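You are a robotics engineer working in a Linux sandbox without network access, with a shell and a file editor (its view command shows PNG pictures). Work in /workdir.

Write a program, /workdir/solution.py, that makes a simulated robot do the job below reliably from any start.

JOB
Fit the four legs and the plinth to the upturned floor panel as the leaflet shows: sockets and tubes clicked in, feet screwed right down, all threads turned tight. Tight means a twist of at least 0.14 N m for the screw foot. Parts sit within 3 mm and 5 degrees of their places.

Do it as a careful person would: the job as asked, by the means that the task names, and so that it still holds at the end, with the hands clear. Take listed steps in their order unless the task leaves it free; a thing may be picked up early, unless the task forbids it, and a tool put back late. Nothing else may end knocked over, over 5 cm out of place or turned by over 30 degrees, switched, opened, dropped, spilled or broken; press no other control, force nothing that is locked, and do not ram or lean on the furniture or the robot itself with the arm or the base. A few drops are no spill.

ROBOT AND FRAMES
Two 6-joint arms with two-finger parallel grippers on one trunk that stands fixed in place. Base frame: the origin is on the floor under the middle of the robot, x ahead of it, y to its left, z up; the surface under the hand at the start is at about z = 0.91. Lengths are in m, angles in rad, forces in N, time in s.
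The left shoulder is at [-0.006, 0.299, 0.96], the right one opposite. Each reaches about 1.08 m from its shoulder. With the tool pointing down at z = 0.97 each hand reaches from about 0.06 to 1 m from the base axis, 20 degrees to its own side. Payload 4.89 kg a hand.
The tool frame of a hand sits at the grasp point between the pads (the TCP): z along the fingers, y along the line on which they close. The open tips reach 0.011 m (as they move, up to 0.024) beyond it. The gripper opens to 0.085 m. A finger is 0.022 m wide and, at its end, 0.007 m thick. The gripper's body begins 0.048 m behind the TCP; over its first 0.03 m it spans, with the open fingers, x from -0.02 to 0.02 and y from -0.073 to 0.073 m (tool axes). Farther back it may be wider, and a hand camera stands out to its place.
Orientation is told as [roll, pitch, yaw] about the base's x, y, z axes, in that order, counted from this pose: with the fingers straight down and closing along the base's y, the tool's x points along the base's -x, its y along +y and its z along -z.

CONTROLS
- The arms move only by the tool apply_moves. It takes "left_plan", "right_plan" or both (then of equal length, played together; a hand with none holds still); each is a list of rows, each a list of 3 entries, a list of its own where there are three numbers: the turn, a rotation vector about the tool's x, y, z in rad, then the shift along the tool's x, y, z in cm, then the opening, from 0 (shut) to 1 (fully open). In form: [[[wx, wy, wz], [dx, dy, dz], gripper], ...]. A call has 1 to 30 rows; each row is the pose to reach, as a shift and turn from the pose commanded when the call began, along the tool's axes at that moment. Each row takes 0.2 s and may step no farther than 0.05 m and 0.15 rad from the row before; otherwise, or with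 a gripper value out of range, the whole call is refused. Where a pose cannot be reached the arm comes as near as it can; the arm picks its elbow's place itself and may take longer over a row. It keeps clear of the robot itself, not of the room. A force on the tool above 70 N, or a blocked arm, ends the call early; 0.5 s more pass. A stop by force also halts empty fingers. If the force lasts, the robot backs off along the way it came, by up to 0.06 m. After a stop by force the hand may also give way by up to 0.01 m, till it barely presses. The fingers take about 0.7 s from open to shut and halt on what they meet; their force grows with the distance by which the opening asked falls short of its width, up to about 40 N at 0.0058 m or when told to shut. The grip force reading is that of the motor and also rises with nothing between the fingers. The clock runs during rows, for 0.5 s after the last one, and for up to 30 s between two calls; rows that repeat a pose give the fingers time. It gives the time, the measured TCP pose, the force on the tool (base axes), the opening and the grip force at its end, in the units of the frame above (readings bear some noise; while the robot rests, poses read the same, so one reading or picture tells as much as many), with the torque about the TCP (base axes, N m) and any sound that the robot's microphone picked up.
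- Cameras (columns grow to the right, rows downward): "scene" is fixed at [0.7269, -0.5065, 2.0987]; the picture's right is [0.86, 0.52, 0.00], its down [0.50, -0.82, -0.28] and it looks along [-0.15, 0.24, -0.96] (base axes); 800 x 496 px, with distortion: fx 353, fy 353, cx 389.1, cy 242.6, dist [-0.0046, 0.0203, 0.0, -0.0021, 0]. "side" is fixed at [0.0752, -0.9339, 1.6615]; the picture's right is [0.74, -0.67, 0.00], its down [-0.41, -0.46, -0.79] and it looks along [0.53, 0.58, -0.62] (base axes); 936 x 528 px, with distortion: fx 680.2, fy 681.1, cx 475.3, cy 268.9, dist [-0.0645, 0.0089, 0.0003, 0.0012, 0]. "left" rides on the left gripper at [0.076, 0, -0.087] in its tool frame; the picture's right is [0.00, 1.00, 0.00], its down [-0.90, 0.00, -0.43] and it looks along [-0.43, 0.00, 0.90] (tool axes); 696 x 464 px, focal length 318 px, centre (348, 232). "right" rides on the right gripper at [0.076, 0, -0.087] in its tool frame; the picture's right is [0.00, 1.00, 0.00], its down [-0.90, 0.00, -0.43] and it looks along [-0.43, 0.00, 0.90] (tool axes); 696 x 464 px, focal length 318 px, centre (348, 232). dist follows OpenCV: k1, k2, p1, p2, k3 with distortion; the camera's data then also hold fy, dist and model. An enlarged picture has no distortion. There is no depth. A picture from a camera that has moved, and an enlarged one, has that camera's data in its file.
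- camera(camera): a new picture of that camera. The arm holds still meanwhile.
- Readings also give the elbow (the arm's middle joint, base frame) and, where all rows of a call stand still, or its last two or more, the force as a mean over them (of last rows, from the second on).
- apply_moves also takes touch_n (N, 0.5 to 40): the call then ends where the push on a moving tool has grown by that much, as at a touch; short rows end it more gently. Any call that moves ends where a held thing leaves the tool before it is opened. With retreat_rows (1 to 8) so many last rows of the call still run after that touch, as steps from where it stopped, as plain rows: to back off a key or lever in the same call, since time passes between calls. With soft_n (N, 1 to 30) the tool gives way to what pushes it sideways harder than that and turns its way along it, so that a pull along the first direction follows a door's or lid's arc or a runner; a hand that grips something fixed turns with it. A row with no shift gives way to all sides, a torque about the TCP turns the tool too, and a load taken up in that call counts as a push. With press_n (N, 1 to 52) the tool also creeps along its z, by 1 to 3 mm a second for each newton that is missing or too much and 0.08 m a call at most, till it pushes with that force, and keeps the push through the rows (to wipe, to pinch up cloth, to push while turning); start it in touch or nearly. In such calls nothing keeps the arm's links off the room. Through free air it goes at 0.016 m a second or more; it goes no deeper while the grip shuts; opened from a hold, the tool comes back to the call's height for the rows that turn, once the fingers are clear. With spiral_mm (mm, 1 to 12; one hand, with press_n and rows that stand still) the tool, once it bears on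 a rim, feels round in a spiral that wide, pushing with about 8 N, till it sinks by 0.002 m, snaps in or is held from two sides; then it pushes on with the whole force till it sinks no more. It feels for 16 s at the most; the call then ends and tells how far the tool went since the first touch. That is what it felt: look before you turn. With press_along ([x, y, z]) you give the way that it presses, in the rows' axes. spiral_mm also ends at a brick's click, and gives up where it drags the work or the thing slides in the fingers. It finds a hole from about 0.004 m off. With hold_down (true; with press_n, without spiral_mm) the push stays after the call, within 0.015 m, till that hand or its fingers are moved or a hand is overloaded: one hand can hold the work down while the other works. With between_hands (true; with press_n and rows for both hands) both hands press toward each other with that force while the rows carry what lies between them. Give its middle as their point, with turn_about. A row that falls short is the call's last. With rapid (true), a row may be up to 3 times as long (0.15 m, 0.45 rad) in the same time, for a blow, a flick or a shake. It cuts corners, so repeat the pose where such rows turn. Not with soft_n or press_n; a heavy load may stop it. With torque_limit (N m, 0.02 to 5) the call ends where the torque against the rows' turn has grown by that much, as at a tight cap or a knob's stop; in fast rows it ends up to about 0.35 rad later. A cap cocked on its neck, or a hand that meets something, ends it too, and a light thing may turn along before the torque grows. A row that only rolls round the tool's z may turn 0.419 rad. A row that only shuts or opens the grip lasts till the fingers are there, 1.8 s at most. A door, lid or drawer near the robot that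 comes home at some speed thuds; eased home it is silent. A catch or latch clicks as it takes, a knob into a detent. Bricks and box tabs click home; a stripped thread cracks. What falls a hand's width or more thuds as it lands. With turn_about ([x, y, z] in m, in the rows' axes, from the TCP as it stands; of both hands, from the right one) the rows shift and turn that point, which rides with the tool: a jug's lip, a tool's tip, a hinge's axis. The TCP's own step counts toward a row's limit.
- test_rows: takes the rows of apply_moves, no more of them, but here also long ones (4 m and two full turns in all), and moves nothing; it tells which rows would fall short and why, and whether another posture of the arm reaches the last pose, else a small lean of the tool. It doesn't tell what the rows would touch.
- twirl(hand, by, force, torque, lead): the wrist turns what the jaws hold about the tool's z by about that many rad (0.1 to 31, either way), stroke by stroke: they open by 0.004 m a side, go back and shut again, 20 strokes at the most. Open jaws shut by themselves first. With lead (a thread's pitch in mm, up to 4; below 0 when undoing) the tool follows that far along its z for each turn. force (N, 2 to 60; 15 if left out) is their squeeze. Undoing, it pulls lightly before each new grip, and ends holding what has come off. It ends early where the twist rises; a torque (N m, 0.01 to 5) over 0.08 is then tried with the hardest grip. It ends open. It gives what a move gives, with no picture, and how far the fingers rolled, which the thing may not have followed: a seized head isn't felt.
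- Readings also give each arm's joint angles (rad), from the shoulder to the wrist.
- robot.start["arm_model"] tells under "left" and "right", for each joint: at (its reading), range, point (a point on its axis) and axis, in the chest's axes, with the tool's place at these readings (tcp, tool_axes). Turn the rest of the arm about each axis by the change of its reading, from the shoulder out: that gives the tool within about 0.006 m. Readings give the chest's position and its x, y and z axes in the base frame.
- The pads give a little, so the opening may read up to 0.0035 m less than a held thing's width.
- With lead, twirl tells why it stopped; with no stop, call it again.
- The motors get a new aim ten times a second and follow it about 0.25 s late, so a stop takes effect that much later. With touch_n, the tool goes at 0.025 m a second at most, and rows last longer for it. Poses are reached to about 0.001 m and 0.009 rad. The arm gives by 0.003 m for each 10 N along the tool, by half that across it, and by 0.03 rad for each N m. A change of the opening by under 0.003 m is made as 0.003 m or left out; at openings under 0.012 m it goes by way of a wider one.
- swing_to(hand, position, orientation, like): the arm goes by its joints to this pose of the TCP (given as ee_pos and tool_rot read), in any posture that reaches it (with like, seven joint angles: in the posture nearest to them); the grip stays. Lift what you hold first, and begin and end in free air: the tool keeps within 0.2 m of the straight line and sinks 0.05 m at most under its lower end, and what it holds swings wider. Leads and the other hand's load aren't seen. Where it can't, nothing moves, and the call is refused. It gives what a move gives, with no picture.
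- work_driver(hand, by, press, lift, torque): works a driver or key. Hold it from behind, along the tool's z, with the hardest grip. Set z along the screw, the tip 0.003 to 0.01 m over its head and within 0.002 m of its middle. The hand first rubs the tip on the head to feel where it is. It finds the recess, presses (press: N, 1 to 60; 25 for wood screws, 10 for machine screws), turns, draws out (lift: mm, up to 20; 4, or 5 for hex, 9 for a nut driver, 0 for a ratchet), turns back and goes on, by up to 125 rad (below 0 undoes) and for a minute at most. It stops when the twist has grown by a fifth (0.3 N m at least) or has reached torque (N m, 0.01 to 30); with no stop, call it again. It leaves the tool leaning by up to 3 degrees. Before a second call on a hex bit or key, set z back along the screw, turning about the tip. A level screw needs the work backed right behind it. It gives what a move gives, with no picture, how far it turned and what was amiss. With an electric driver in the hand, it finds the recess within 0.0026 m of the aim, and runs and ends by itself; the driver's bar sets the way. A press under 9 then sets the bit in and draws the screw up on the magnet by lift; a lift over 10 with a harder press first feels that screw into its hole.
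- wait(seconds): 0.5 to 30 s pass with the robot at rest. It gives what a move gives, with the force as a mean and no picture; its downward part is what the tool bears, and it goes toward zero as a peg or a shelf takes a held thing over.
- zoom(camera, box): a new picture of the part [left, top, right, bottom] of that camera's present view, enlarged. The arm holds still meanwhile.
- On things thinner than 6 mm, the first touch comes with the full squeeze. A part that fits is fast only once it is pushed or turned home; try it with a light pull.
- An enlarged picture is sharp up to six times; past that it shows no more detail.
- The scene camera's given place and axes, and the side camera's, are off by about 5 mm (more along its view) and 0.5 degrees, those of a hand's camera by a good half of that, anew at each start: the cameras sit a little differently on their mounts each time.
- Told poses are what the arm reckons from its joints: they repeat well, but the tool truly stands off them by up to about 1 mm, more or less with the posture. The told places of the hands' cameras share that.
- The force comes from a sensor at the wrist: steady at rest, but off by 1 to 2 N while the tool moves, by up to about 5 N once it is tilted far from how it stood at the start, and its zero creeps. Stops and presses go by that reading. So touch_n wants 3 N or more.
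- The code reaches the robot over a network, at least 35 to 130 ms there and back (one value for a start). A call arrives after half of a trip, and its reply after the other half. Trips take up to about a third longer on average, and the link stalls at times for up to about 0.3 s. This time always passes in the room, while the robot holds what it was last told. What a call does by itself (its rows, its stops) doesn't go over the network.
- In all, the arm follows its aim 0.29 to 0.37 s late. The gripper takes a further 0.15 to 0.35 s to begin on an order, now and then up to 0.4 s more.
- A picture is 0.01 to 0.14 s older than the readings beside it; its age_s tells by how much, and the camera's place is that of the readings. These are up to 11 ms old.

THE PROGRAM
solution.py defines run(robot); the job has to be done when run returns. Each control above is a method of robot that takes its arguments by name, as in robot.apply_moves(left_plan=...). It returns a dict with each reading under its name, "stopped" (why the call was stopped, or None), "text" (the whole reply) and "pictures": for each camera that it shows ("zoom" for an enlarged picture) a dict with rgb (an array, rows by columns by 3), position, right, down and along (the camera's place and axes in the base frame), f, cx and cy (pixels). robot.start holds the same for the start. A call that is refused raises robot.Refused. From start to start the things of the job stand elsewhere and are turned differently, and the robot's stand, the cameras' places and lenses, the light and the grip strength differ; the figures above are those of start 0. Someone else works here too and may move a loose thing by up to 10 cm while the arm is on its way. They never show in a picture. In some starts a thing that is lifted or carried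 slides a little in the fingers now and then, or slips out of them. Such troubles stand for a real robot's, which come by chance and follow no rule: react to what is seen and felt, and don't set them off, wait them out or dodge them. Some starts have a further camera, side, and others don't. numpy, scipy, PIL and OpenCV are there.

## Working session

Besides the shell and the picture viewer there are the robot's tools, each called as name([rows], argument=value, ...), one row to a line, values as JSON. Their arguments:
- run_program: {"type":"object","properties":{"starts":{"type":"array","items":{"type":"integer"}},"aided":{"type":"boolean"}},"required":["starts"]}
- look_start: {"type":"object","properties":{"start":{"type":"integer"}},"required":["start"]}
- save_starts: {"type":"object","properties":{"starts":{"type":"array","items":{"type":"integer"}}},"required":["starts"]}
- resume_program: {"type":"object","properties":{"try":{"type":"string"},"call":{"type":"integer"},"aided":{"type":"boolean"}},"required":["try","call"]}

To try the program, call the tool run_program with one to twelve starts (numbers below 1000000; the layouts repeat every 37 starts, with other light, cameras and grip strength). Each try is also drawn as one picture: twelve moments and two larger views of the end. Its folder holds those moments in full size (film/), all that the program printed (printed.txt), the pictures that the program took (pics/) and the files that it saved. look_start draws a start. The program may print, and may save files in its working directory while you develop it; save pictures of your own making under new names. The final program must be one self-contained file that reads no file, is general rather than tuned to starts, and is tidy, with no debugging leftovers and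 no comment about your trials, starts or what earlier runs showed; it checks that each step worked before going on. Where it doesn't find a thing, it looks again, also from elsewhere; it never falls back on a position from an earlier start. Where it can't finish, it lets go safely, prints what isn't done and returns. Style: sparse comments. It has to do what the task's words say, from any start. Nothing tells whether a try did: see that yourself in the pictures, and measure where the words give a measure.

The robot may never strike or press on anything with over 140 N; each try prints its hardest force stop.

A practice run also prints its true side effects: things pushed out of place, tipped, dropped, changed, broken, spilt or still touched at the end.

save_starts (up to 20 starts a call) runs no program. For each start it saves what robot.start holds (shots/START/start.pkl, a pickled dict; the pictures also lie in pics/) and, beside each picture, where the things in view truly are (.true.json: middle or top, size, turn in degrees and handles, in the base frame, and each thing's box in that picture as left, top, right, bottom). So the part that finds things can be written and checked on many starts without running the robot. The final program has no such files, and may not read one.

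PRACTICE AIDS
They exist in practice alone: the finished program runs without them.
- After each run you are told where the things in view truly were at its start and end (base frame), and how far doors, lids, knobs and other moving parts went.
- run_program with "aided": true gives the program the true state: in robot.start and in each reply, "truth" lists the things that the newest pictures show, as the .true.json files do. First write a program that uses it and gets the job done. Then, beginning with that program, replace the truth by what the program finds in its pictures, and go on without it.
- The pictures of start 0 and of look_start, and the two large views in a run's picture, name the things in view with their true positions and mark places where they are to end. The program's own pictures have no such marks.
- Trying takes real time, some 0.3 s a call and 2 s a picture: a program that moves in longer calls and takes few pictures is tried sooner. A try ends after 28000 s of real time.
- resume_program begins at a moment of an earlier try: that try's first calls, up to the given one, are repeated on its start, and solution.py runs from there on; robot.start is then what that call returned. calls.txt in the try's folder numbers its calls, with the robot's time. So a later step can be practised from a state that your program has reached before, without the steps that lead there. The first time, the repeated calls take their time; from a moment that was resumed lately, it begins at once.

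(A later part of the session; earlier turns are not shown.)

```bash
cd /workdir && cat src/d_cell.py src/z_job.py
```

```text
# ---------------------------------------------------------------- moving and looking

class Cell:
    """The robot and what is known of its surroundings."""

    def __init__(self, robot):
        self.robot = robot
        self.arms = [Arm(name, robot.start) for name in ('left', 'right')]
        self.fixed_cameras = [name for name in ('scene', 'side') if name in robot.start['pictures']]
        self.furniture = {SHELF.shape: SHELF}
        self.panel = self.plinth = None
        self.loose, self.disturbed, self.vacant, self.tried = [], [], [], []
        self.fitted = {shape: set() for shape in PARTS}
        self.secured = set()
        self.plinth_fitted = self.shifted = False
        self.sounds = ''

    def other(self, arm):
        return self.arms[arm is self.arms[0]]

    def seat(self, shape, hole):
        return self.panel @ pose(HOLES[hole] + SEAT[shape] * EZ)

    def legs(self, skip=()):
        return [Body(shape, self.seat(shape, hole)) for shape in PARTS for hole in self.fitted[shape]
                if (shape, hole) not in skip]

    def plinth_seat(self):
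        return self.panel @ along(EX, HOLES[0, 0])

    def plinth_bodies(self):
        T = self.plinth_seat() if self.plinth_fitted else self.plinth
        return [] if T is None else [Body(shape, T) for shape in PLINTH]

    def bodies(self, skip=()):
        if self.panel is None:
            return [SHELF, UNSEEN]
        known = list(self.furniture.values()) + [Body(PANEL, self.panel)] + self.legs(skip) + self.loose + self.plinth_bodies()
        return [b for b in known if b not in skip and b.shape not in skip]

    def play(self, plans, **options):
        """Runs tool poses for one or both arms; tells why they were stopped, if they were."""
        done, count = 0, len(next(iter(plans.values())))
        while done < count:
            changes = {arm: inv(arm.T) @ np.asarray(poses[done:done + 30]) for arm, poses in plans.items()}
            angles = np.max([norm(rotvec(c), axis=1) for c in changes.values()], 0)
            rows = max(1, np.argmax(np.r_[angles > 2.7, True]))
            arguments = {arm.name + '_plan': [[rotvec(T).tolist(), (100 * T[:3, 3]).tolist(), min(arm.opening / FULL_GAP, 1)]
                                              for T in c[:rows]] for arm, c in changes.items()}
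            try:
                reply = self.robot.apply_moves(**arguments, **options)
            except self.robot.Refused as refusal:
                raise Mishap(f'a move was refused: {refusal}')
            self.note(reply)
            if reply['stopped']:
                return reply['stopped']
            done += rows
        return None

    def note(self, reply):
        for arm in self.arms:
            arm.read(reply)
        self.sounds += ' '.join(text for text in reply['text'].splitlines() if 'heard' in text)

    def move(self, arm, T, step=0.04, **options):
        return self.play({arm: line(arm.T, T, step)}, **options)

    def reach(self, goals, force):
        """Moves hands straight to their goals, ready to stop at a touch; tells whether they got there."""
        for _ in range(2):
            count = max(len(line(arm.T, T, 0.01)) for arm, T in goals.items())
            self.play({arm: blend(arm.T, T, count) for arm, T in goals.items()}, touch_n=force)
            if all(norm((T - arm.T)[:3, 3]) < 0.004 for arm, T in goals.items()):
                return True
            log('short', *[1e3 * (T - arm.T)[:3, 3] for arm, T in goals.items()])
        return False

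    def grip(self, opening, *arms):
        for arm in arms:
            arm.opening = float(opening)
        self.play({arm: [arm.T] for arm in arms})

    def route(self, arm, goal, skip=()):
        bodies, bulk = self.bodies(skip), self.other(arm).bulk()
        gap = arm.gap if arm.load else max(arm.gap, arm.opening)

        def room(T):
            return arm.clearance(T, gap, bodies, bulk, arm.load, 0.13)

        ends = np.array([arm.T, goal])
        margins = np.minimum(room(ends) - 0.002, 0.02)
        if margins.min() < -0.5:
            return None
        heights = (0, 0.05, 0.11, 0.18, 0.26)
        ways = [[arm.T] + [arm.raised(T, h) for T, h in zip(ends, pair) if h] + [goal]
                for pair in sorted(itertools.product(heights, heights), key=sum)]
        ways += [[arm.T, arm.raised(arm.T, h), pose((x, y * arm.side, 1.28), arm.rest[:3, :3]), arm.raised(goal, h), goal]
                 for h in (0.06, 0.15) for x, y in ((0.5, 0.3), (0.5, 0.05), (0.36, 0.56))]
        ways = [way for way in ways if arm.solve(np.array(way[1:]))[1].all()]
        for wanted in (0.02, 0.008, 0.004):
            for way in ways:
                T = arm.trace(way)
                away = norm(T[:, None, :3, 3] - ends[:, :3, 3], axis=2)
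                if (room(T[1:]) >= np.minimum((margins + 0.15 * away).min(1), wanted)[1:]).all():
                    return T[2::2]
        return None

    def travel(self, arm, goal, skip=()):
        for _ in range(4):
            rows = self.route(arm, goal, skip)
            if rows is None and self.clear_away(self.other(arm)):
                rows = self.route(arm, goal, skip)
            stopped = rows is not None and self.play({arm: rows})
            if stopped:
                raise Mishap(f'the {arm.name} hand was stopped on its way: {stopped}')
            if arm.is_at(goal):
                return
            if not self.make_way(arm):
                break
        raise Mishap(f'no free way for the {arm.name} hand')

    def make_way(self, arm):
        """Moves a hemmed-in hand a little in the direction that frees it most."""
        shifts = unit(grid([0, -1, 1], [0, -1, 1], [0, 1]))
        T = pose(shifts * np.array([0.015, 0.03, 0.06])[:, None, None]) @ arm.T
        room = arm.clearance(T, arm.gap, self.bodies(), self.other(arm).bulk(), arm.load, 0.13)
        best = np.where(room.min(0) > room[0, 0] - 0.002, room.sum(0), -9).argmax()
        log('make way', shifts[best], 1e3 * room[:, best], 1e3 * room[0, 0])
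        return best > 0 and not self.move(arm, T[-1, best], 0.02)

    def clear_away(self, arm):
        if arm.load or norm(arm.T[:3, 3] - arm.rest[:3, 3]) < 0.02:
            return False
        for _ in range(3):
            rows = self.route(arm, arm.rest)
            if rows is not None and not self.play({arm: rows}) and norm(arm.T[:3, 3] - arm.rest[:3, 3]) < 0.02:
                return True
            if not self.make_way(arm):
                break
        return False

    def picture(self, arm):
        return Picture(self.robot.camera(camera=arm.name)['pictures'][arm.name], arm, self.other(arm))

    def overview(self):
        return [Picture(self.robot.camera(camera=name)['pictures'][name]) for name in self.fixed_cameras]

    def look(self, arm, target, offset, across=None, pitch=0.2):
        """A picture of the target from about that offset, its long side best along across."""
        inward = unit((arm.shoulder - target) * [1, 1, 0])
        g = grid(np.arange(0, 0.36, 0.03), [0, 0.04, 0.09, -0.04], np.arange(24) * np.pi / 12)
        eyes = target + offset + g[:, :1] * inward + g[:, 1:2] * EZ
        cameras = pose(eyes, axes(target - eyes, heading(g[:, 2]))) @ turn(EX, -pitch)
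        tools = cameras @ inv(CAMERA)
        q, within = arm.solve(tools)
        cost = 12 * (g[:, 0] + np.abs(g[:, 1])) + 0.25 * np.abs(q - arm.solve(arm.T)[0]).max(1) + 2 * (1 + tools[:, 2, 2])
        if across is not None:
            cost += 2 * (1 - np.abs(cameras[:, :3, 0] @ across))
        order = [i for i in np.argsort(cost) if within[i]]
        other = self.other(arm)
        room = arm.clearance(tools[order], max(arm.gap, arm.opening), self.bodies(), other.bulk(None if other.load else other.rest), arm.load)
        if not (room > 0.02).any():
            return None
        self.travel(arm, tools[order[np.argmax(room > 0.02)]])
        return self.picture(arm)

    def views(self, arm, target, offsets, **options):
        pictures = [self.look(arm, target, np.array(offset), **options) for offset in offsets]
        return [p for p in pictures if p]

    def watch(self, arm, points, side_on, hiding):
        """Two pictures from different sides of points that lie at the other hand."""
        target, other = points.mean(0), self.other(arm)
        g = grid(np.arange(24) * np.pi / 12, rad([42, 58]), [0.19, 0.26])
        eyes = target + g[:, 2:] * leaning(g[:, 1], g[:, 0])
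        rays = (points + np.linspace(0.03, 0.9, 22)[:, None, None, None] * (eyes[:, None] - points)).reshape(-1, 3)
        hand = other.balls(other.T, other.gap)[0]
        hand = hand[hand[:, 3] > 0.005]
        blocked = (norm(rays[:, None] - hand[:, :3], axis=2) < hand[:, 3] + 0.004).any(1)
        for body in hiding:
            blocked |= body.distance(rays) < 0.002
        hidden = blocked.reshape(22, len(eyes), -1).any(0).mean(1)
        i, roll = (grid(range(len(eyes)), np.arange(18) * np.pi / 9)).T
        i = i.astype(int)
        tools = pose(eyes[i], axes(target - eyes[i], heading(roll))) @ turn(EX, -0.2) @ inv(CAMERA)
        q, within = arm.solve(tools)
        cost = 5 * hidden[i] + 8 * g[i, 2] + 1 + tools[:, 2, 2] + np.where(within, 0, np.inf)
        cost[within] += np.where(arm.clearance(tools[within], max(arm.gap, arm.opening), self.bodies(), other.bulk()) > 0.018, 0, np.inf)
        bearing, pictures = heading(g[i, 0]), []
        liking = 2 * (1 - np.abs(bearing @ side_on))
        for _ in range(6):
            total = cost + liking + 0.3 * np.abs(q - arm.solve(arm.T)[0]).max(1)
            best = total.argmin()
            if total[best] == np.inf or len(pictures) == 2:
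                break
            cost[i == i[best]] = np.inf
            if self.route(arm, tools[best]) is not None:
                self.travel(arm, tools[best])
                pictures.append(self.picture(arm))
                liking = 3 * (bearing @ bearing[best]) ** 2
        self.clear_away(arm)
        return pictures

    def locate_panel(self):
        """Finds the panel and calibrates the hand cameras on it."""
        for arm in self.arms:
            self.clear_away(arm)
        middle = pose((0.68, 0, PANEL_Z))
        overview = self.overview()
        for attempt in range(3):
            pictures = self.views(self.arms[attempt % 2], middle[:3, 3], [(-0.2, 0, 0.45)], across=EY) if attempt else overview[:1]
            panel, score = find_panel(pictures, middle, 0.3, np.pi / 2)
            if score < 0.4:
                continue
            pictures = []
            for arm in self.arms:
                self.clear_away(self.other(arm))
                for azimuth, back, height in ((0, 0.2, 0.24), (0, 0.06, 0.30), (1.4, 0.08, 0.26), (-1.4, 0.08, 0.26)):
                    ahead = heading(azimuth * arm.side)
                    pictures += self.views(arm, panel[:3, 3] - 0.03 * EX, [height * EZ - back * ahead], across=np.cross(EZ, ahead), pitch=0.1)
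            panel, _ = find_panel(pictures, panel, 0.03, 0.1)
            panel = max((panel, panel @ turn(EZ, np.pi)), key=lambda T: blue_bar(pictures, T))
            panel, agreement = calibrate(pictures, panel)
            if agreement > 0.5:
                self.panel = panel
                self.furniture[LEAFLET] = Body(LEAFLET, find_leaflet(overview, panel))
                return
        raise Mishap('the panel was not found')


# ---------------------------------------------------------------- the job

class Job(Carrier):

    def recover(self):
        """Gets the hands free and away from the work after a mishap."""
        for arm in self.arms:
            if arm.load and not arm.holds:
                arm.load = []
                self.disturbed.append(arm.T[:3, 3])
            if not arm.load and arm.opening == 0:
                self.grip(arm.gap + 0.014, arm)
        for arm in self.arms:
            if arm.T[2, 3] < 1.15:
                self.move(arm, along(EZ, 0.05) @ arm.T if arm.load else arm.T @ along(EZ, -0.04), 0.01, touch_n=15)

    def persist(self, step, done, mishaps):
        for _ in range(4 * mishaps):
            if done():
                return
            try:
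                step()
            except TROUBLES as mishap:
                log('trouble', __import__('traceback').format_exc()[-400:] if isinstance(mishap, ValueError) else '')
                print(f'Trying again: {mishap}.')
                self.recover()
                mishaps -= 1
                if not mishaps:
                    break
        if not done():
            raise Mishap('too many tries')

    def advance(self, shape):
        for arm in self.arms:
            if arm.load:
                return self.lay_down(arm)
        standing = [hole for hole in self.fitted[shape] if (shape, hole) not in self.secured]
        if not standing:
            self.fit_next(shape)
        elif shape is FOOT:
            self.screw_down(standing[0])
        elif self.press_home(shape, standing[0]):
            self.secured.add((shape, standing[0]))

    def fit_all(self, shape):
        self.persist(lambda: self.advance(shape), lambda: all((shape, h) in self.secured for h in range(len(HOLES))), 10)

    def finish(self):
        """Lays down what is held, takes the hands away and tells what is not done."""
        for arm in self.arms:
            with contextlib.suppress(*TROUBLES):
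                if arm.load:
                    self.lay_down(arm)
            with contextlib.suppress(*TROUBLES):
                self.clear_away(arm)
        undone = [f'{shape.name} {hole + 1}' for shape in PARTS for hole in range(len(HOLES)) if (shape, hole) not in self.secured]
        undone += [] if self.plinth_fitted else ['plinth']
        print('Not done: ' + ', '.join(undone) + '.' if undone else 'All parts are fitted.')


def run(robot):
    job = Job(robot)
    try:
        job.persist(job.take_stock, lambda: job.panel is not None and not job.shifted, 3)
        job.fit_all(SOCKET)
        job.fit_all(TUBE)
        job.persist(job.advance_plinth, lambda: job.plinth_fitted, 6)
        job.fit_all(FOOT)
    except TROUBLES as mishap:
        print(f'Giving up: {mishap}.')
    job.finish()
```

```bash
cd /workdir && cat src/f_parts.py
```

```text
# ---------------------------------------------------------------- sockets, tubes and feet

TOP = pose(R=axes(-EZ, EX))
SPINS = turn(EZ, np.arange(24) * np.pi / 12)
GIVE = np.array([0.00015, 0.00015, 0.0003])
ENTRY = {SOCKET: 0.0105, TUBE: 0.0265, FOOT: 0.0205}
RESTING_TILTS = {SOCKET: (25, 100), TUBE: (0, 90), FOOT: (0, 78, 95)}


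class Hold:
    """A round stretch of a part by which the pads can take it.

    A grip is a row of: lean, height and offset in the part's frame, spin about its axis,
    spare opening, and sideways shift of the open hand.
    """

    def __init__(self, shape, width, low, high):
        self.shape, self.width, self.low, self.high = shape, width, low, high

    def tool(self, grips):
        return along(EZ, grips[..., 1]) @ along(EX, grips[..., 2]) @ turn(EY, grips[..., 0]) @ TOP

    def cost(self, grips):
        G, tip, length = self.tool(grips), tip_reach(self.width), self.high - self.low
        axis = place(inv(G), np.linspace(self.low, self.high, 60)[:, None] * EZ)
        held = (np.abs(axis[..., 0]) < 0.0095) & (np.abs(tip - 0.018 - axis[..., 2]) < 0.017)
        contact = held.mean(1) * length
        x, z = ((axis[..., i] * held).sum(1) / held.sum(1).clip(1) for i in (0, 2))
        balls = hand_balls(self.width + 0.004)
        room = (self.shape.distance(place(G, balls[:, :3])) - balls[:, 3]).min(1)
        cost = 60 * (0.022 - contact).clip(0) + 80 * np.abs(x) + 90 * (z - tip + 0.013).clip(0) + 400 * (z - tip + 0.004).clip(0)
        return np.where((contact > min(0.009, 0.8 * length)) & (np.abs(x) < 0.005) & (room > 0.0015), cost, np.inf)

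    @cached_property
    def grips(self):
        heights = np.arange(self.low - 0.024, self.high + 0.024, 0.008 if self.shape is TUBE else 0.003)
        grips = grid(rad(np.arange(-180, 180, 15)), heights, span(0.02, 0.004), [0], [0.016], [0])
        return grips[self.cost(grips) < np.inf]


HOLD = {SOCKET: Hold(SOCKET, 0.0415, 0.018, 0.043), TUBE: Hold(TUBE, 0.031, 0.045, 0.114), FOOT: Hold(FOOT, 0.048, 0.037, 0.051)}
SPARE_HOLD = {SOCKET: Hold(SOCKET, 0.056, 0.012, 0.017), TUBE: Hold(TUBE, 0.031, 0.012, 0.114), FOOT: Hold(FOOT, 0.034, 0.02, 0.037)}


def strain(arm, T):
    """How near the joints come to their ends."""
    q = arm.solve(T)[0]
    return (1 - np.minimum(q - JOINT_LOW, JOINT_HIGH - q) / 0.4).clip(0).sum(-1)


class Fitter(Surveyor):
    """Picks up parts and sets them in."""

    def room(self, arm, T, gap, skip=(), load=()):
        other = self.other(arm)
        return arm.clearance(T, gap, self.bodies(skip), other.bulk(None if other.load else other.rest), load)

    def reluctance(self, T):
        """A cost on tool poses that are like ones that did not work."""
        return sum(1.5 * np.exp(-norm((T - failed)[..., :3, 3], axis=-1) / 0.03 - norm((T - failed)[..., :3, :3], axis=(-2, -1)))
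                   for failed in self.tried)

    def placing(self, arm, held, width, targets, margin=0.0):
        """The best of the target poses for a held part, and its cost."""
        T = targets @ inv(held.T)
        room = self.room(arm, T, width + 0.016)
        good = room > margin
        for way, load in ((T[good] @ along(EZ, -0.05), ()), (along(EZ, 0.06) @ T[good], [held])):
            room[good] = np.minimum(room[good], self.room(arm, way, width + 0.016, load=load))
        wrist = np.abs(arm.solve(T)[0][:, 4:] - [np.pi / 2, 0]).sum(1)
        cost = strain(arm, T) + 60 * (0.015 - room).clip(0) + 0.15 * wrist + 0.4 * np.arccos(-T[:, 2, 2].clip(-1, 1))
        cost[(room <= margin) | (T[:, 2, 2] > 0.3 - 60 * margin)] = np.inf
        return targets[cost.argmin()], cost.min()

    def picking(self, arm, part, hold, grips, crowding=True):
        """The tool poses for these grips, and their cost."""
        T = part.T @ turn(EZ, grips[:, 3]) @ hold.tool(grips) @ along(EY, grips[:, 5])
        play = grips[:, 4] / 2 - np.abs(grips[:, 5])
        cost = (0.6 * np.arccos(-T[:, 2, 2].clip(-1, 1)) + 1.5 * np.abs(T[:, 2, 1]) + strain(arm, T)
                + 80 * (0.009 - play).clip(0) + 600 * (0.003 - play).clip(0) + 60 * np.abs(grips[:, 5]))
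        cost[(T[:, 2, 2] > -0.3) | ~arm.solve(T)[1] | ~arm.solve(along(EZ, 0.05) @ T)[1]] = np.inf
        cost += self.reluctance(T)
        for spare in np.unique(grips[:, 4]) if crowding else ():
            i = np.flatnonzero((grips[:, 4] == spare) & (cost < np.inf))
            room = np.min([self.room(arm, T[i] @ along(EZ, -back), hold.width + gap, [part]) - 0.03 * back
                           for back, gap in ((0, 0), (0, spare), (0.015, spare), (0.05, spare))], 0)
            cost[i] += 200 * (0.006 - room).clip(0) + 1500 * (0.001 - room).clip(0)
        return T, cost

    def plan_pick(self, arm, part, hole):
        """The best grip by which the part can be taken and then set in or laid down, and its cost."""
        hold, targets = self.hold_and_targets(part.shape, hole)
        usable = hold.grips[(targets @ hold.tool(hold.grips)[:, None])[..., 2, 2].min(1) < 0.1]
        grips = (usable[:, None] + np.arange(24)[:, None] * np.pi / 12 * np.eye(6)[3]).reshape(-1, 6)
        firmness = np.repeat(hold.cost(usable), 24)
        bound = firmness + self.picking(arm, part, hold, grips, crowding=False)[1]
        kinds = np.rint(grips[:, 0] / rad(15)) + 100 * np.rint(grips[:, 1] / 0.024)

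        def placing_cost(grip):
            return self.placing(arm, Body(part.shape, inv(hold.tool(grip))), hold.width, targets, 0.003)[1]

        starts, least, order = {}, np.inf, np.argsort(bound)
        while len(order) and bound[order[0]] < min(least + 0.5, 8):
            batch, order = order[:300], order[300:]
            cost = firmness[batch] + self.picking(arm, part, hold, grips[batch])[1]
            for i, own in zip(batch[np.argsort(cost)], np.sort(cost)):
                total, later, _ = starts.get(kinds[i], (np.inf, 0, None))
                if own < least + 4 and own + later < total:
                    later = placing_cost(grips[i])
                    starts[kinds[i]], least = (own + later, later, grips[i]), min(least, own + later)
            order = order[~np.isin(kinds[order], [kind for kind, start in starts.items() if start[1] == np.inf])]
        best, random = (None, np.inf), np.random.default_rng(0)
        for total, later, grip in sorted(starts.values(), key=lambda start: start[0])[:3]:
            best = min(best, (grip, total), key=lambda plan: plan[1])
            for scale in (1, 0.6, 0.3) if 1.2 < total < best[1] + 4 else ():
                tries = grip + scale * random.normal(size=(70, 6)) * [0.04, 0.002, 0.0015, 0.08, 0.006, 0.0015]
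                tries[:, 4] = (tries[:, 4] / 0.004).round().clip(1, 5) * 0.004
                tries[0] = grip
                costs = hold.cost(tries) + self.picking(arm, part, hold, tries)[1] + later
                grip = tries[costs.argmin()]
                best = min(best, (grip, costs.min() - later + placing_cost(grip)), key=lambda plan: plan[1])
        return best

    def seats(self, shape, hole):
        return self.seat(shape, hole) @ SPINS

    def resting_places(self, shape, tilts):
        """Poses of the part lying or standing on the middle of the panel, or between the tray's holders."""
        spots = place(self.panel, grid([-0.03], [0, 0.05, -0.05], [0]))
        if shape is not TUBE:
            spots = np.r_[spots, place(self.furniture[TRAY].T, grid([0.055, -0.03], [0.305, -0.305], [0]))]
        g = grid(np.arange(12) * np.pi / 6, rad(np.r_[tilts, np.negative(tilts)]))
        T = turn(EZ, g[:, 0]) @ turn(EY, g[:, 1]) @ pose(-shape.middle)
        T = (pose(spots)[:, None] @ along(EZ, -place(T, shape.corners)[..., 2].min(1)) @ T).reshape(-1, 4, 4)
        balls = place(T, shape.balls[:, :3])
        return T[np.min([b.distance(balls).min(1) for b in self.loose + self.legs() + self.plinth_bodies() + [SHELF]], 0) > 0.022]

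    def hold_and_targets(self, shape, hole):
        if hole is None:
            return SPARE_HOLD[shape], self.resting_places(shape, RESTING_TILTS[shape][1:])
        return HOLD[shape], self.seats(shape, hole)

    def choose(self, shape):
        """The next part, its arm and its hole; no hole where it has to be laid down first."""
        holes = {h: self.seat(shape, h)[:2, 3] for h in range(len(HOLES)) if h not in self.fitted[shape]}
        ranked = {arm: sorted(holes, key=lambda h: -holes[h] @ [0.5, arm.side]) for arm in self.arms}
        parts = sorted((b for b in self.loose if b.shape is shape), key=lambda b: -holes[ranked[self.arm_for(b.middle)][0]][0])
        options = []
        for extra, own, rank in ((0, True, 0), (0.5, True, 1), (1, False, 0), (1.5, False, 1), (2, True, None), (3, False, None)):
            for part in parts:
                arm = self.arm_for(part.middle) if own else self.other(self.arm_for(part.middle))
                if rank is None or rank < len(holes):
                    hole = None if rank is None else ranked[arm][rank]
                    options.append((self.plan_pick(arm, part, hole)[1] + extra, part, arm, hole))
                    if options[-1][0] < 2.5:
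                        break
            if min(option[0] for option in options) < 4.5 + extra:
                break
        cost, part, arm, hole = min(options, key=lambda option: option[0])
        if cost > 16:
            raise self.doubt(part, 'cannot be gripped')
        return part, arm, hole

    def pick(self, arm, part, hole, pictures):
        shape = part.shape
        grip, cost = self.plan_pick(arm, part, hole)
        if cost > 14:
            raise Mishap(f'a {shape.name} cannot be gripped as it lies')
        hold = self.hold_and_targets(shape, hole)[0]
        T = self.picking(arm, part, hold, grip[None], crowding=False)[0][0]
        log('plan', cost, np.degrees(np.arccos(-T[2, 2])), np.degrees(grip[0]), 1e3 * grip[[1, 2, 4, 5]])
        arm.opening = hold.width + grip[4]
        self.travel(arm, T @ along(EZ, -0.05))
        picture = self.picture(arm)
        seen, agreement = fit_part([picture], part, self.scenery(part), (0.004, 0.003, 0.002))
        shift = norm(np.cross(seen.middle - part.middle, unit(part.middle - picture.eye)))
        log('before', agreement, 1e3 * shift)
        self.tried.append(T)
        if agreement < 0.4 or shift > 0.009:
            raise self.doubt(part, 'is not where it was')
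        if shift > 0.002:
            T = fit_part(pictures + [picture] * 2, part, self.scenery(part), (0.005, 0.003, 0.002))[0].T @ inv(part.T) @ T
        if not self.reach({arm: T}, 6):
            raise self.doubt(part, 'could not be reached')
        if (arm.T - T)[2, 3] > 0.0015:
            self.move(arm, along(EZ, 0.001) @ arm.T)
        self.grip(0, arm)
        log('gripped', 1e3 * arm.gap)
        if abs(arm.gap - hold.width) > 0.004:
            raise self.doubt(part, 'was not gripped')
        self.loose.remove(part)
        self.tried.pop()
        arm.load, arm.width = [Body(shape, inv(hold.tool(grip)))], hold.width
        self.move(arm, along(EZ, 0.05) @ arm.T, 0.02)
        self.check_load(arm)

    def check_load(self, arm):
        if arm.load and not arm.holds:
            name, arm.load = arm.load[0].shape.name, []
            self.disturbed.append(arm.T[:3, 3])
            raise Mishap(f'a {name} slipped from the fingers')

    def measure_load(self, arm, pictures):
        """Finds how the part sits between the pads, where it can only slide and swivel."""
        held = arm.load[0]
        others, spread = self.scenery(held, PANEL, TRAY), (0.005, 0.002, 0.005, 0.005, 0.15, 0.005)
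        fits = [fit(pictures, [held.shape], arm.T @ turn(EY, swivel) @ held.T, spread, others, (0.008, 0.005, 0.003, 0.002, 0.0015), arm.T)
                for swivel in (0, 0.15, -0.15, 0.4, -0.4)]
        T, agreement = max(fits, key=lambda f: f[1])
        change = inv(arm.T) @ T @ inv(held.T)
        log('in hand', agreement, 1e3 * change[:3, 3], np.degrees(rotvec(change)), body=Body(held.shape, T))
        if agreement > 0.35:
            held.T = inv(arm.T) @ T
        return agreement > 0.35

    def line_up(self, arm, hole):
        """Brings the held part over its hole, watched by the other hand; gives the pose in which it is seated."""
        held = arm.load[0]
        entry, hover = ENTRY[held.shape], 0.036 if held.shape is SOCKET else 0.02
        for _ in range(3):
            seat, cost = self.placing(arm, held, arm.width, self.seats(held.shape, hole))
            if cost == np.inf:
                raise Mishap(f'the {held.shape.name} cannot be set in as it is held')
            spin, before, T = inv(self.seat(held.shape, hole)) @ seat, held.T, seat @ inv(held.T)
            self.travel(arm, along(EZ, entry + hover) @ T)
            self.check_load(arm)
            points = seat[:3, 3] + (entry + np.array([0, hover + 0.005, hover + 0.03]))[:, None, None] * EZ + 0.015 * heading(np.arange(4) * np.pi / 2)
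            hiding = self.legs([(shape, hole) for shape in PARTS]) + self.plinth_bodies()[:1]
            pictures = self.watch(self.other(arm), points.reshape(-1, 3), T[:3, 1], hiding)
            measured = self.measure_load(arm, pictures)
            height = self.follow_leg(pictures, hole)
            self.check_load(arm)
            if height is None:
                self.refind_panel()
            elif measured and norm(rotvec(inv(before) @ held.T)) < 0.2:
                seat = along(EZ, height) @ self.seat(held.shape, hole) @ spin
                self.move(arm, along(EZ, entry + 0.008) @ seat @ inv(held.T), 0.015)
                return seat
        raise Mishap(f'the {held.shape.name} cannot be lined up with its hole')

    def insert(self, arm, hole):
        """Lowers the held part into its hole until it stands there; gives the force reading in free air."""
        held = arm.load[0]
        entry, bottom = ENTRY[held.shape], THREAD * (held.shape is FOOT)
        for _ in range(3):
            seat, free = self.line_up(arm, hole), arm.force
            for force, way in ((4, None), (10, None), (10, {}), (10, {'spiral_mm': 4})):
                if way is None:
                    self.move(arm, along(EZ, bottom - 0.004) @ seat @ inv(held.T), 0.002, touch_n=force)
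                else:
                    self.play({arm: [arm.T] * 5}, press_n=force, press_along=(-arm.T[2, :3]).tolist(), **way)
                self.check_load(arm)
                offset = (arm.T @ held.T - seat)[:3, 3]
                log('lowered', str(force) + ('' if way is None else 'press' + 'spiral' * len(way)), 1e3 * offset, arm.force - free)
                if offset[2] < (bottom + 0.004 if force == 4 else entry - 0.005):
                    self.panel = pose(offset * [1, 1, 0]) @ self.panel
                    return free
            self.move(arm, along(EZ, 0.02) @ arm.T)
        raise Mishap(f'the {held.shape.name} does not go into its hole')

    def bear(self, arm, force, free, extra=0.0):
        """Moves by the arm's give so that it presses down with that force; free is the reading in free air."""
        R = arm.T[:3, :3]
        change = -(force - (arm.force - free)[2]) * EZ
        self.move(arm, pose(R @ (GIVE * (R.T @ change)) - extra * EZ) @ arm.T, 0.003)

    def click(self, arm, free, forces):
        """Presses down harder and harder until a snap is heard, and lets up."""
        self.sounds = ''
        for force in forces:
            self.bear(arm, force, free, 0.001)
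            log('press', force, arm.force - free, 1e3 * arm.T[2, 3], sounds=self.sounds)
            if 'snap' in self.sounds:
                break
        self.bear(arm, 1, free)
        return 'snap' in self.sounds

    def let_go(self, arm):
        arm.load = []
        self.grip(arm.gap + 0.016, arm)
        self.move(arm, arm.T @ along(EZ, -0.05), 0.025)

    def press_home(self, shape, hole):
        """Presses a part that stands in its hole down by its rim, with the fingertips."""
        gap = HOLD[shape].width - 0.010
        arm = self.check_leg(hole)[0]
        tilts = rad(np.array([0, 10, -10, 20, -20]))
        T = self.seats(shape, hole) @ along(EZ, shape.height) @ (turn(EY, tilts) @ TOP @ along(EZ, -tip_reach(gap)))[:, None]
        hover = along(EZ, 0.012) @ T
        cost = np.where(np.minimum(self.room(arm, hover, gap), self.room(arm, T, gap, [(shape, hole)])) > 0.003,
                        strain(arm, hover) + 3 * np.abs(tilts)[:, None] + 0.1 * np.abs(arm.solve(T)[0][..., 5]), np.inf)
        if cost.min() == np.inf:
            return False
        best = np.unravel_index(cost.argmin(), cost.shape)
        arm.opening = gap
        self.travel(arm, hover[best])
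        free = arm.force
        self.move(arm, along(EZ, -0.004) @ T[best], 0.003, touch_n=5)
        clicked = self.click(arm, free, (45, 60, 60))
        low = (arm.T - T[best])[2, 3] < 0.0015 + 0.011 * abs(np.sin(tilts[best[0]]))
        log('pressed home', 1e3 * (arm.T - T[best])[2, 3])
        self.move(arm, along(EZ, 0.04) @ arm.T)
        return clicked or low

    def lay_down(self, arm):
        held = arm.load[0]
        self.clear_away(self.other(arm))
        places = self.resting_places(held.shape, RESTING_TILTS[held.shape])
        for height in (0, 0.008, 0.02):
            target, cost = self.placing(arm, held, arm.width, along(EZ, height) @ places)
            if cost < np.inf:
                break
        else:
            raise Mishap(f'there is no place to lay the {held.shape.name} down')
        self.travel(arm, along(EZ, 0.03) @ target @ inv(held.T))
        self.check_load(arm)
        self.move(arm, along(EZ, -0.004 - height) @ target @ inv(held.T), 0.003, touch_n=3)
        self.let_go(arm)
        self.disturbed.append(target[:3, 3])

    def fit_next(self, shape):
        """Takes a part of that shape to a free hole."""
        self.update_stock(shape)
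        part, arm, hole = self.choose(shape)
        self.clear_away(self.other(arm))
        supposed = part.T[:3, 2]
        pictures = self.inspect(arm, part)
        if supposed @ part.T[:3, 2] < 0.85:
            return
        self.pick(arm, part, hole, pictures)
        if hole is None:
            return self.lay_down(arm)
        free = self.insert(arm, hole)
        if shape is not FOOT and self.click(arm, free, (32, 48, 50)):
            self.secured.add((shape, hole))
        self.fitted[shape].add(hole)
        self.let_go(arm)
```

```bash
cd /workdir && cat src/h_plinth.py
```

```text
# ---------------------------------------------------------------- the plinth

RING_WIDTH, BOARD_WIDTH = 0.0415, 0.016
RING_GRIPS = grid(rad([12, 18, 27, 36, 42, 48, 54, 60, 70]), rad(np.arange(-36, 37, 6)))
PINCHES = grid(rad([0, 10, -10, 20, -20, 35, -35, 45, -45, 50, -50]), rad([90, -90]))
OVER_TUBES = PANEL_Z + LEG.height + 0.016
CLIPS_OVER_TUBES = OVER_TUBES - CLIP_Z + 0.006
PARKS = np.r_[grid([-0.004], [0.1, -0.1, 0.06, -0.06], [0, 0.15, -0.15]), grid([-0.03, 0.03, -0.09], [0, 0.05, -0.05], [np.pi / 2, -np.pi / 2]),
              grid([-0.046, 0.092], [0, 0.05, -0.05, 0.09, -0.09], [np.pi])]
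STAND_OFF = along(EZ, -0.05)
PLINTH_BALLS = np.concatenate([shape.balls for shape in PLINTH])

# grips: each hand's pose in the plinth's frame. stops: the plinth's poses as the open hands see it,
# as it is gripped, lifted, risen and so on to above the goal, and the goal.
Carriage = namedtuple('Carriage', 'cost grips width opening stops')


def through(stops, step=0.04, angle=0.13):
    return np.concatenate([stops[:1]] + [line(a, b, step, angle) for a, b in zip(stops, stops[1:])])


def between(tops, z):
    """The plinth's pose at that height with its clips over these two points."""
    return at_height(pose(np.mean(tops, 0), axes(EZ, np.cross(tops[0] - tops[1], EZ))), z)


def tipping(angle):
    """The plinth's turn about the bottom edge of its face."""
    hinge = along(EX, BOARD_X + BOARD_WIDTH / 2)
    return hinge @ turn(EY, angle) @ inv(hinge)


def unbroken(arm, T):
    """Whether the arm can follow the poses (first axis) without a joint going round."""
    q, within = arm.solve(T)
    return within.all(0) & (np.abs(np.diff(q, axis=0)) < 0.6).all((0, -1))


def plinth_room(T, bodies):
    balls = place(T, PLINTH_BALLS[:, :3])
    return np.min([(b.distance(balls) - PLINTH_BALLS[:, 3]).min(-1) for b in bodies], 0)


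class Planner(Screwer):
    """Plans to carry the plinth by its clips with both hands, or by its top edge with one."""

    def ways(self, hook, start, goal):
        level, turn_by = upright(start), rotvec(inv(upright(start)) @ goal)[2]
        for lean, height, share in grid([0, 0.45], [PANEL_Z + 0.035, CLIPS_OVER_TUBES + 0.006, OVER_TUBES + 0.01], [0, 0.35, 0.7]):
            turnings = [[at_height(goal, height)]] if abs(turn_by) < 2 else []
            if abs(turn_by) > 0.6 and height > OVER_TUBES:
                for x, y, angle in grid([0, -0.1], [0, 0.1, -0.1], [turn_by, turn_by - 2 * np.pi * np.sign(turn_by)]):
                    spot = at_height(pose(self.panel[:3, 3] + [x, y, 0], level[:3, :3]), height)
                    if abs(angle) < 4:
                        turnings.append([*spot @ turn(EZ, [0, angle / 2, angle]) @ along(EX, -BOARD_X), at_height(goal, height)])
            for turning in turnings:
                risen = at_height(pose(share * (turning[0] - level)[:3, 3]) @ level, height) @ tipping(lean)
                yield np.array([hook, start, along(EZ, 0.045) @ start, risen, *turning, goal])

    def is_clear(self, stops):
        """Whether the plinth itself touches nothing between going straight up and straight down."""
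        way = through(stops[2:-1], 0.025)
        way = way[norm(way[:, :2] - stops[1][:2], axis=(1, 2)) > 0.001]
        return (plinth_room(way, self.bodies(PLINTH + (STAND,))) > 0.006).all()

    def grip_costs(self, arm, G, stops, width, opening, board):
        """The cost of taking the plinth through the stops with each of the grips."""
        T = through(stops)[:, None] @ G
        T, costs = np.concatenate([T[:1] @ STAND_OFF, T, T[-1:] @ STAND_OFF]), np.full(len(G), np.inf)
        usable = np.flatnonzero(unbroken(arm, T))
        if len(usable):
            T, bodies = T[:, usable], self.bodies(PLINTH)
            room = np.min([arm.clearance(T, width, bodies).min(0), arm.clearance(T[:2], opening, bodies + [Body(BOARD, board)]).min(0),
                           arm.clearance(T[-2:], opening, bodies).min(0)], 0)
            costs[usable] = np.where(room > 0.002, 0.5 * strain(arm, T).max(0) + 100 * (0.009 - room).clip(0), np.inf)
        return costs + self.reluctance(stops[0] @ G)

    def ring_carriages(self, start, goal):
        lean, yaw = RING_GRIPS.T
        left, right = self.arms
        G = {arm: pose((0, arm.side * CLIP_Y, CLIP_Z)) @ turn(EZ, yaw) @ turn(EY, -lean) @ TOP @ along(EZ, -0.006) for arm in self.arms}
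        if not all(arm.solve(np.array([start, goal])[:, None] @ G[arm])[1].all(0).any() for arm in self.arms):
            return
        opening = RING_WIDTH + 0.018
        for stops in filter(self.is_clear, self.ways(start, start, goal)):
            a, b = (self.grip_costs(arm, G[arm], stops, RING_WIDTH, opening, start) + 2 * np.abs(lean - 0.78) for arm in self.arms)
            costs = a[:, None] + b + 4 * (0.8 - np.abs(yaw[:, None] - yaw)).clip(0)
            for i, k in zip(*np.unravel_index(np.argsort(costs, None)[:np.isfinite(costs).sum()], costs.shape)):
                if all(left.clearance(T @ G[left][i] @ back, opening, [], right.bulk(T @ G[right][k] @ back)) > 0.012
                       for T in (start, goal) for back in (STAND_OFF, pose())):
                    yield Carriage(costs[i, k], {left: G[left][i], right: G[right][k]}, RING_WIDTH, opening, stops)
                    break

    def pinch_carriages(self, start, goal):
        """A board that faces the robot from too far off is first tipped towards it by the open hand."""
        tilt, side = PINCHES.T
        top = pose((BOARD_X, 0, BOARD_TOP))
        G = top @ along(EZ, 0.009 * np.abs(tilt) - 0.016) @ turn(EX, tilt) @ TOP @ turn(EZ, side) @ along(EZ, -0.005)
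        for tip, arm in itertools.product(rad([0, 14, 21, 28] if start[0, 0] < -0.8 and start[2, 2] > 0.99 else [0]), self.arms):
            tipped, opening = start @ tipping(tip), BOARD_WIDTH + 0.028 + 0.03 * tip
            hook = pose(((start - tipped) @ top)[:3, 3]) @ tipped
            if arm.solve(np.array([hook, goal])[:, None] @ G)[1].all(0).any():
                for stops in self.ways(hook, tipped, goal):
                    costs = self.grip_costs(arm, G, stops, BOARD_WIDTH, opening, start) + np.abs(tilt) + 4 * tip
                    if costs.min() < np.inf and self.is_clear(stops):
                        yield Carriage(costs.min(), {arm: G[costs.argmin()]}, BOARD_WIDTH, opening, stops)

    def plan_move(self, start, goal):
        for carriages in (self.ring_carriages, self.pinch_carriages):
            found = list(itertools.islice(carriages(start, goal), 3))
            if found:
                return min(found, key=lambda c: c.cost + 0.01 * len(through(c.stops)))
        return None

    def plan_carriage(self):
        """A way to the plinth's seat, or else to a nearer place on the panel, best one that leads on to the seat."""
        seat = self.plinth_seat()
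        direct = self.plan_move(self.plinth, seat)
        if direct:
            return direct
        parks = self.panel @ pose(PARKS * [1, 1, 0]) @ turn(EZ, PARKS[:, 2]) @ along(EX, -BOARD_X)
        nearer = None
        for park in parks[plinth_room(parks, self.legs() + self.loose + [SHELF]) > 0.008]:
            first = self.plan_move(self.plinth, park)
            if first and self.plan_move(park, seat):
                return first
            if first and not nearer and Body(BOARD, park).middle[0] < Body(BOARD, self.plinth).middle[0] - 0.05:
                nearer = first
        if not nearer:
            raise Mishap('the plinth cannot be taken as it is')
        return nearer


class Carrier(Planner):
    """Carries the plinth and slides its clips down over the front tubes."""

    def carry(self, grips, poses, **options):
        """Moves the plinth through these poses; tells whether it got to the end without losing a hand."""
        stopped = self.play({arm: poses @ G for arm, G in grips.items()}, **options)
        self.plinth = poses[-1]
        if stopped:
            reckoned = np.mean([arm.T @ inv(G) for arm, G in grips.items()], 0)
            self.plinth = pose(reckoned[:3, 3], poses[norm(poses - reckoned, axis=(1, 2)).argmin(), :3, :3])
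        lost = [arm for arm in grips if not arm.holds]
        if len(lost) == len(grips):
            raise Mishap('the plinth slipped from the fingers')
        if lost:
            self.catch(grips, lost[0])
        return not stopped and not lost

    def convey(self, grips, stops, step=0.02):
        way = through([self.plinth, *stops], step, 0.07)[1:]
        for _ in range(3):
            if self.carry(grips, way):
                return
            way = way[norm(way - self.plinth, axis=(1, 2)).argmin():]
        raise Mishap('the plinth cannot be carried on')

    def catch(self, grips, arm):
        """Takes a lost clip again and swivels the plinth back in the other hand."""
        holder, carried = self.other(arm), self.plinth
        self.plinth, swivel = None, holder.T @ along(EZ, 0.006)
        self.grip(RING_WIDTH + 0.02, arm)
        self.move(arm, along(EZ, 0.02) @ arm.T @ STAND_OFF, 0.02)
        pictures = [self.picture(hand) for hand in self.arms]
        seen, agreement = max((fit(pictures, PLINTH, swivel @ turn(EY, angle) @ inv(swivel) @ carried, (0.004, 0.001, 0.004, 0.02, 0.1, 0.02),
                                   self.scenery(), (0.012, 0.008, 0.005, 0.003, 0.002), swivel) for angle in span(1.0, 0.08)), key=lambda f: f[1])
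        log('swung', agreement, np.degrees(rotvec(inv(swivel) @ seen @ inv(carried) @ swivel)), plinth=seen)
        if agreement < 0.3:
            raise Mishap('the plinth slipped from one hand')
        self.plinth = seen
        back = swivel @ line(inv(swivel) @ seen @ inv(carried) @ swivel, pose(), 0.01, 0.03) @ inv(swivel) @ carried
        G = grips[arm] @ along(EZ, 0.006) @ turn(EY, span(0.5, 0.1)) @ along(EZ, -0.006)
        costs = self.grip_costs(arm, G, np.array([seen, *back]), RING_WIDTH, arm.opening, seen) + 3 * np.abs(span(0.5, 0.1))
        log('regrip', costs)
        if costs.min() == np.inf:
            raise Mishap('a lost clip cannot be reached')
        grips[arm] = G[costs.argmin()]
        self.travel(arm, seen @ grips[arm] @ STAND_OFF)
        self.check_standing([self.picture(hand) for hand in self.arms], (0.003, 0.003, 0.003, 0.02, 0.02, 0.02))
        if not self.reach({arm: self.plinth @ grips[arm]}, 5):
            raise Mishap('a lost clip could not be reached')
        self.grip(0, arm)
        log('regripped', 1e3 * arm.gap, arm.force)
        if not arm.holds:
            raise Mishap('a lost clip was not gripped')
        self.play({arm: back @ grips[arm]})
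        log('swung back', arm.force, holder.force)
        self.plinth = carried

    def check_standing(self, pictures, spread):
        seen, agreement = fit(pictures, PLINTH, self.plinth, spread, self.scenery(*PLINTH), (0.005, 0.003, 0.002, 0.0015))
        log('standing', agreement, 1e3 * (seen - self.plinth)[:3, 3], np.degrees(rotvec(inv(self.plinth) @ seen)), plinth=seen)
        if agreement < 0.35:
            raise Mishap('the plinth is not where it was')
        self.plinth = seen

    def measure_front_legs(self):
        tops = []
        for hole in (0, 1):
            self.check_leg(hole)
            tops.append(self.seat(TUBE, hole)[:3, 3])
        self.panel = between(tops, PANEL_Z) @ along(EX, -HOLES[0, 0])

    def take_plinth(self, plan):
        """Grips the plinth; gives the plan's stops for where it was seen last."""
        arms, planned, stops = list(plan.grips), self.plinth, plan.stops.copy()
        goals = {arm: stops[0] @ G @ STAND_OFF for arm, G in plan.grips.items()}
        self.tried += [stops[0] @ G for G in plan.grips.values()]
        for arm in self.arms:
            self.clear_away(arm)
        for arm in arms + arms[:1]:
            arm.opening, arm.width = plan.opening, plan.width
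            if not arm.is_at(goals[arm]):
                self.travel(arm, goals[arm])
        if not all(arm.is_at(goals[arm]) for arm in arms):
            raise Mishap("the hands are in each other's way")
        self.check_standing([self.picture(arm) for arm in arms], (0.003, 0.003, 0, 0, 0, 0.01) if arms[1:] else (0.002, 0.002, 0, 0, 0, 0.003))
        stops[:4] = self.plinth @ inv(planned) @ stops[:4]
        if not self.reach({arm: stops[0] @ G for arm, G in plan.grips.items()}, 5):
            raise Mishap('the plinth could not be reached')
        self.play({arm: line(stops[0], stops[1], 0.003) @ G for arm, G in plan.grips.items()})
        self.grip(0, *arms)
        log('gripped', [1e3 * arm.gap for arm in arms], *[arm.force for arm in arms])
        if not all(arm.holds for arm in arms):
            raise Mishap('the plinth was not gripped')
        del self.tried[-len(arms):]
        self.plinth = stops[1]
        return stops

    def clip_views(self, grips):
        """For each clip, pictures of it over its tube: from the hand that holds it, or else from the free hand."""
        if len(grips) == 2:
            return [[self.picture(arm)] for arm in self.arms]
        points = np.array([0.12, 0.14])[:, None, None] * EZ + 0.018 * heading(np.arange(6) * np.pi / 3)
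        return [self.watch(self.other(*grips), place(self.panel, HOLES[hole] + points.reshape(-1, 3)), -self.panel[:3, 0], self.plinth_bodies()[:1])
                for hole in (0, 1)]

    def aim_clips(self, grips):
        """Sees how the plinth hangs in the hands, and gives its pose over the tubes."""
        views = self.clip_views(grips)
        if len(grips) == 2:
            frame, spread = self.plinth @ along(EZ, CLIP_Z), (0.002, 0.001, 0.0005, 0.004, 0.08, 0.012)
            guesses = [along(EX, (a + b) / 2) @ turn(EZ, (a - b) / (2 * CLIP_Y)) for a, b in grid(span(0.004, 0.004), span(0.004, 0.004))]
        else:
            frame, spread = self.plinth @ pose((BOARD_X, 0, BOARD_TOP - 0.015)), (0.001, 0.004, 0.004, 0.04, 0.02, 0.01)
            guesses = [along(EZ, drop) @ turn(EX, roll) for drop, roll in grid([0, -0.008], span(0.12, 0.06))]
        seen, agreement = max((fit(sum(views, []), PLINTH, frame @ guess @ inv(frame) @ self.plinth, spread, self.legs(), (0.006, 0.004, 0.002, 0.0015), frame)
                               for guess in guesses), key=lambda f: f[1])
        log('hangs', agreement, 1e3 * ((seen - self.plinth) @ [0, 0, CLIP_Z, 1])[:3], np.degrees(rotvec(inv(self.plinth) @ seen)), plinth=seen)
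        if agreement > 0.3:
            grips.update({arm: inv(seen) @ self.plinth @ G for arm, G in grips.items()})
            self.plinth = seen
        tops = []
        for hole, pictures in enumerate(views):
            leg = self.panel @ pose(HOLES[hole])
            top, agreement = fit(pictures, [LEG], leg, (0.003, 0.003, 0, 0, 0, 0), self.plinth_bodies(), (0.007, 0.005, 0.003, 0.002, 0.001))
            log('top', agreement, 1e3 * (top - leg)[:2, 3])
            tops.append((top if agreement > 0.4 else leg)[:3, 3])
        return between(tops, CLIPS_OVER_TUBES)

    def lower(self, grips, T, force=8):
        """Lowers the plinth to that pose, or until it rests on something; tells how much too high it is."""
        for _ in range(3):
            height = self.plinth[2, 3]
            self.carry(grips, line(self.plinth, along(EZ, -0.005 if len(grips) == 1 else -0.0015) @ T, 0.003), touch_n=force)
            log('lowered plinth', 1e3 * (self.plinth - T)[2, 3], *[arm.force for arm in grips], *[arm.torque for arm in grips])
            if (self.plinth - T)[2, 3] < 0.003 or height - self.plinth[2, 3] < 0.001:
                break
        return (self.plinth - T)[2, 3]

    def slide_on(self, grips):
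        for shift in np.array([(0, 0), (0, 0), (1, 0), (-1, 0), (0, 1), (0, -1)]) * 0.0015:
            for _ in range(2):
                goal = pose((*shift, 0)) @ self.aim_clips(grips)
                before = self.plinth
                self.convey(grips, [goal])
                if norm((goal - before)[:2, 3]) < 0.0025 * (3 - len(grips)):
                    break
            if self.lower(grips, at_height(goal, PANEL_Z), 4 * len(grips)) < 0.012:
                return
            self.convey(grips, [goal], 0.01)
        raise Mishap('the clips do not go over the tubes')

    def stand_down(self, grips, T):
        self.convey(grips, [along(EZ, 0.012) @ T])
        self.lower(grips, T)
        self.plinth = at_height(self.plinth, T[2, 3])

    def release(self, grips):
        for arm in grips:
            arm.opening = arm.width + 0.02
        self.play({arm: [arm.T] for arm in grips})
        self.play({arm: line(arm.T, arm.T @ STAND_OFF, 0.02) for arm in grips})

    def move_plinth(self, plan, onto_tubes):
        stops, grips = self.take_plinth(plan), plan.grips
        try:
            self.convey(grips, stops[2:3], 0.008)
            self.convey(grips, stops[3:-1])
            if not onto_tubes:
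                return self.stand_down(grips, stops[-1])
            self.slide_on(grips)
        except TROUBLES:
            holders = [arm for arm in grips if arm.holds]
            if len(holders) == len(grips):
                self.convey(grips, stops[2:np.abs(stops - self.plinth)[2:-1].max((1, 2)).argmin() + 3][::-1])
                self.stand_down(grips, stops[1])
            elif holders:
                self.move(holders[0], at_height(holders[0].T, TRAY_Z + CLIP_Z), 0.004, touch_n=8)
            raise
        finally:
            self.release(grips)

    def check_plinth(self):
        self.refind_panel()
        seat = self.plinth_seat()
        centre = place(seat, BOARD.middle[None] - [0.03, 0, 0.02])[0]
        pictures = self.plinth_views(self.arm_for(centre - 0.1 * seat[:3, 0]), centre, seat)
        self.follow_panel(pictures)
        seat = self.plinth_seat()
        seen, agreement = fit_plinth(pictures, seat, self.scenery(*PLINTH), (0.004, 0.004, 0.002, 0.02, 0.05, 0.02), (0.008, 0.005, 0.003, 0.002))
        miss = norm((Body(BOARD, seen).middle - Body(BOARD, seat).middle) * [1, 1, 0.5])
        log('plinth on', agreement, 1e3 * (seen - seat)[:3, 3], np.degrees(rotvec(inv(seat) @ seen)), 1e3 * miss, plinth=seen)
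        if agreement < 0.35 or miss > 0.006:
            raise Mishap('the plinth does not sit in its place')
        self.plinth_fitted = True

    def refind_plinth(self):
        middle = self.panel[:3, 3]
        places = [(middle + 0.3 * EX, 0.22), (middle, 0.15)]
        if self.plinth is not None:
            places.insert(0, (Body(BOARD, self.plinth).middle, 0.12))
        for centre, reach in places:
            pictures = [p for arm in self.arms for p in self.plinth_views(arm, centre * [1, 1, 0] + EZ)]
            if self.spot_plinth(pictures, centre, reach):
                return
        raise Mishap('the plinth was not found standing')

    def advance_plinth(self):
        self.refind_panel()
        self.refind_plinth()
        self.measure_front_legs()
        plan = self.plan_carriage()
        onto_tubes = np.allclose(plan.stops[-1], self.plinth_seat())
        log('carriage', plan.cost, *[a.name for a in plan.grips], [np.degrees(np.arccos(-G[2, 2] * 0.99999)) for G in plan.grips.values()], onto_tubes=onto_tubes)
        self.move_plinth(plan, onto_tubes)
        if onto_tubes:
            self.check_plinth()
```

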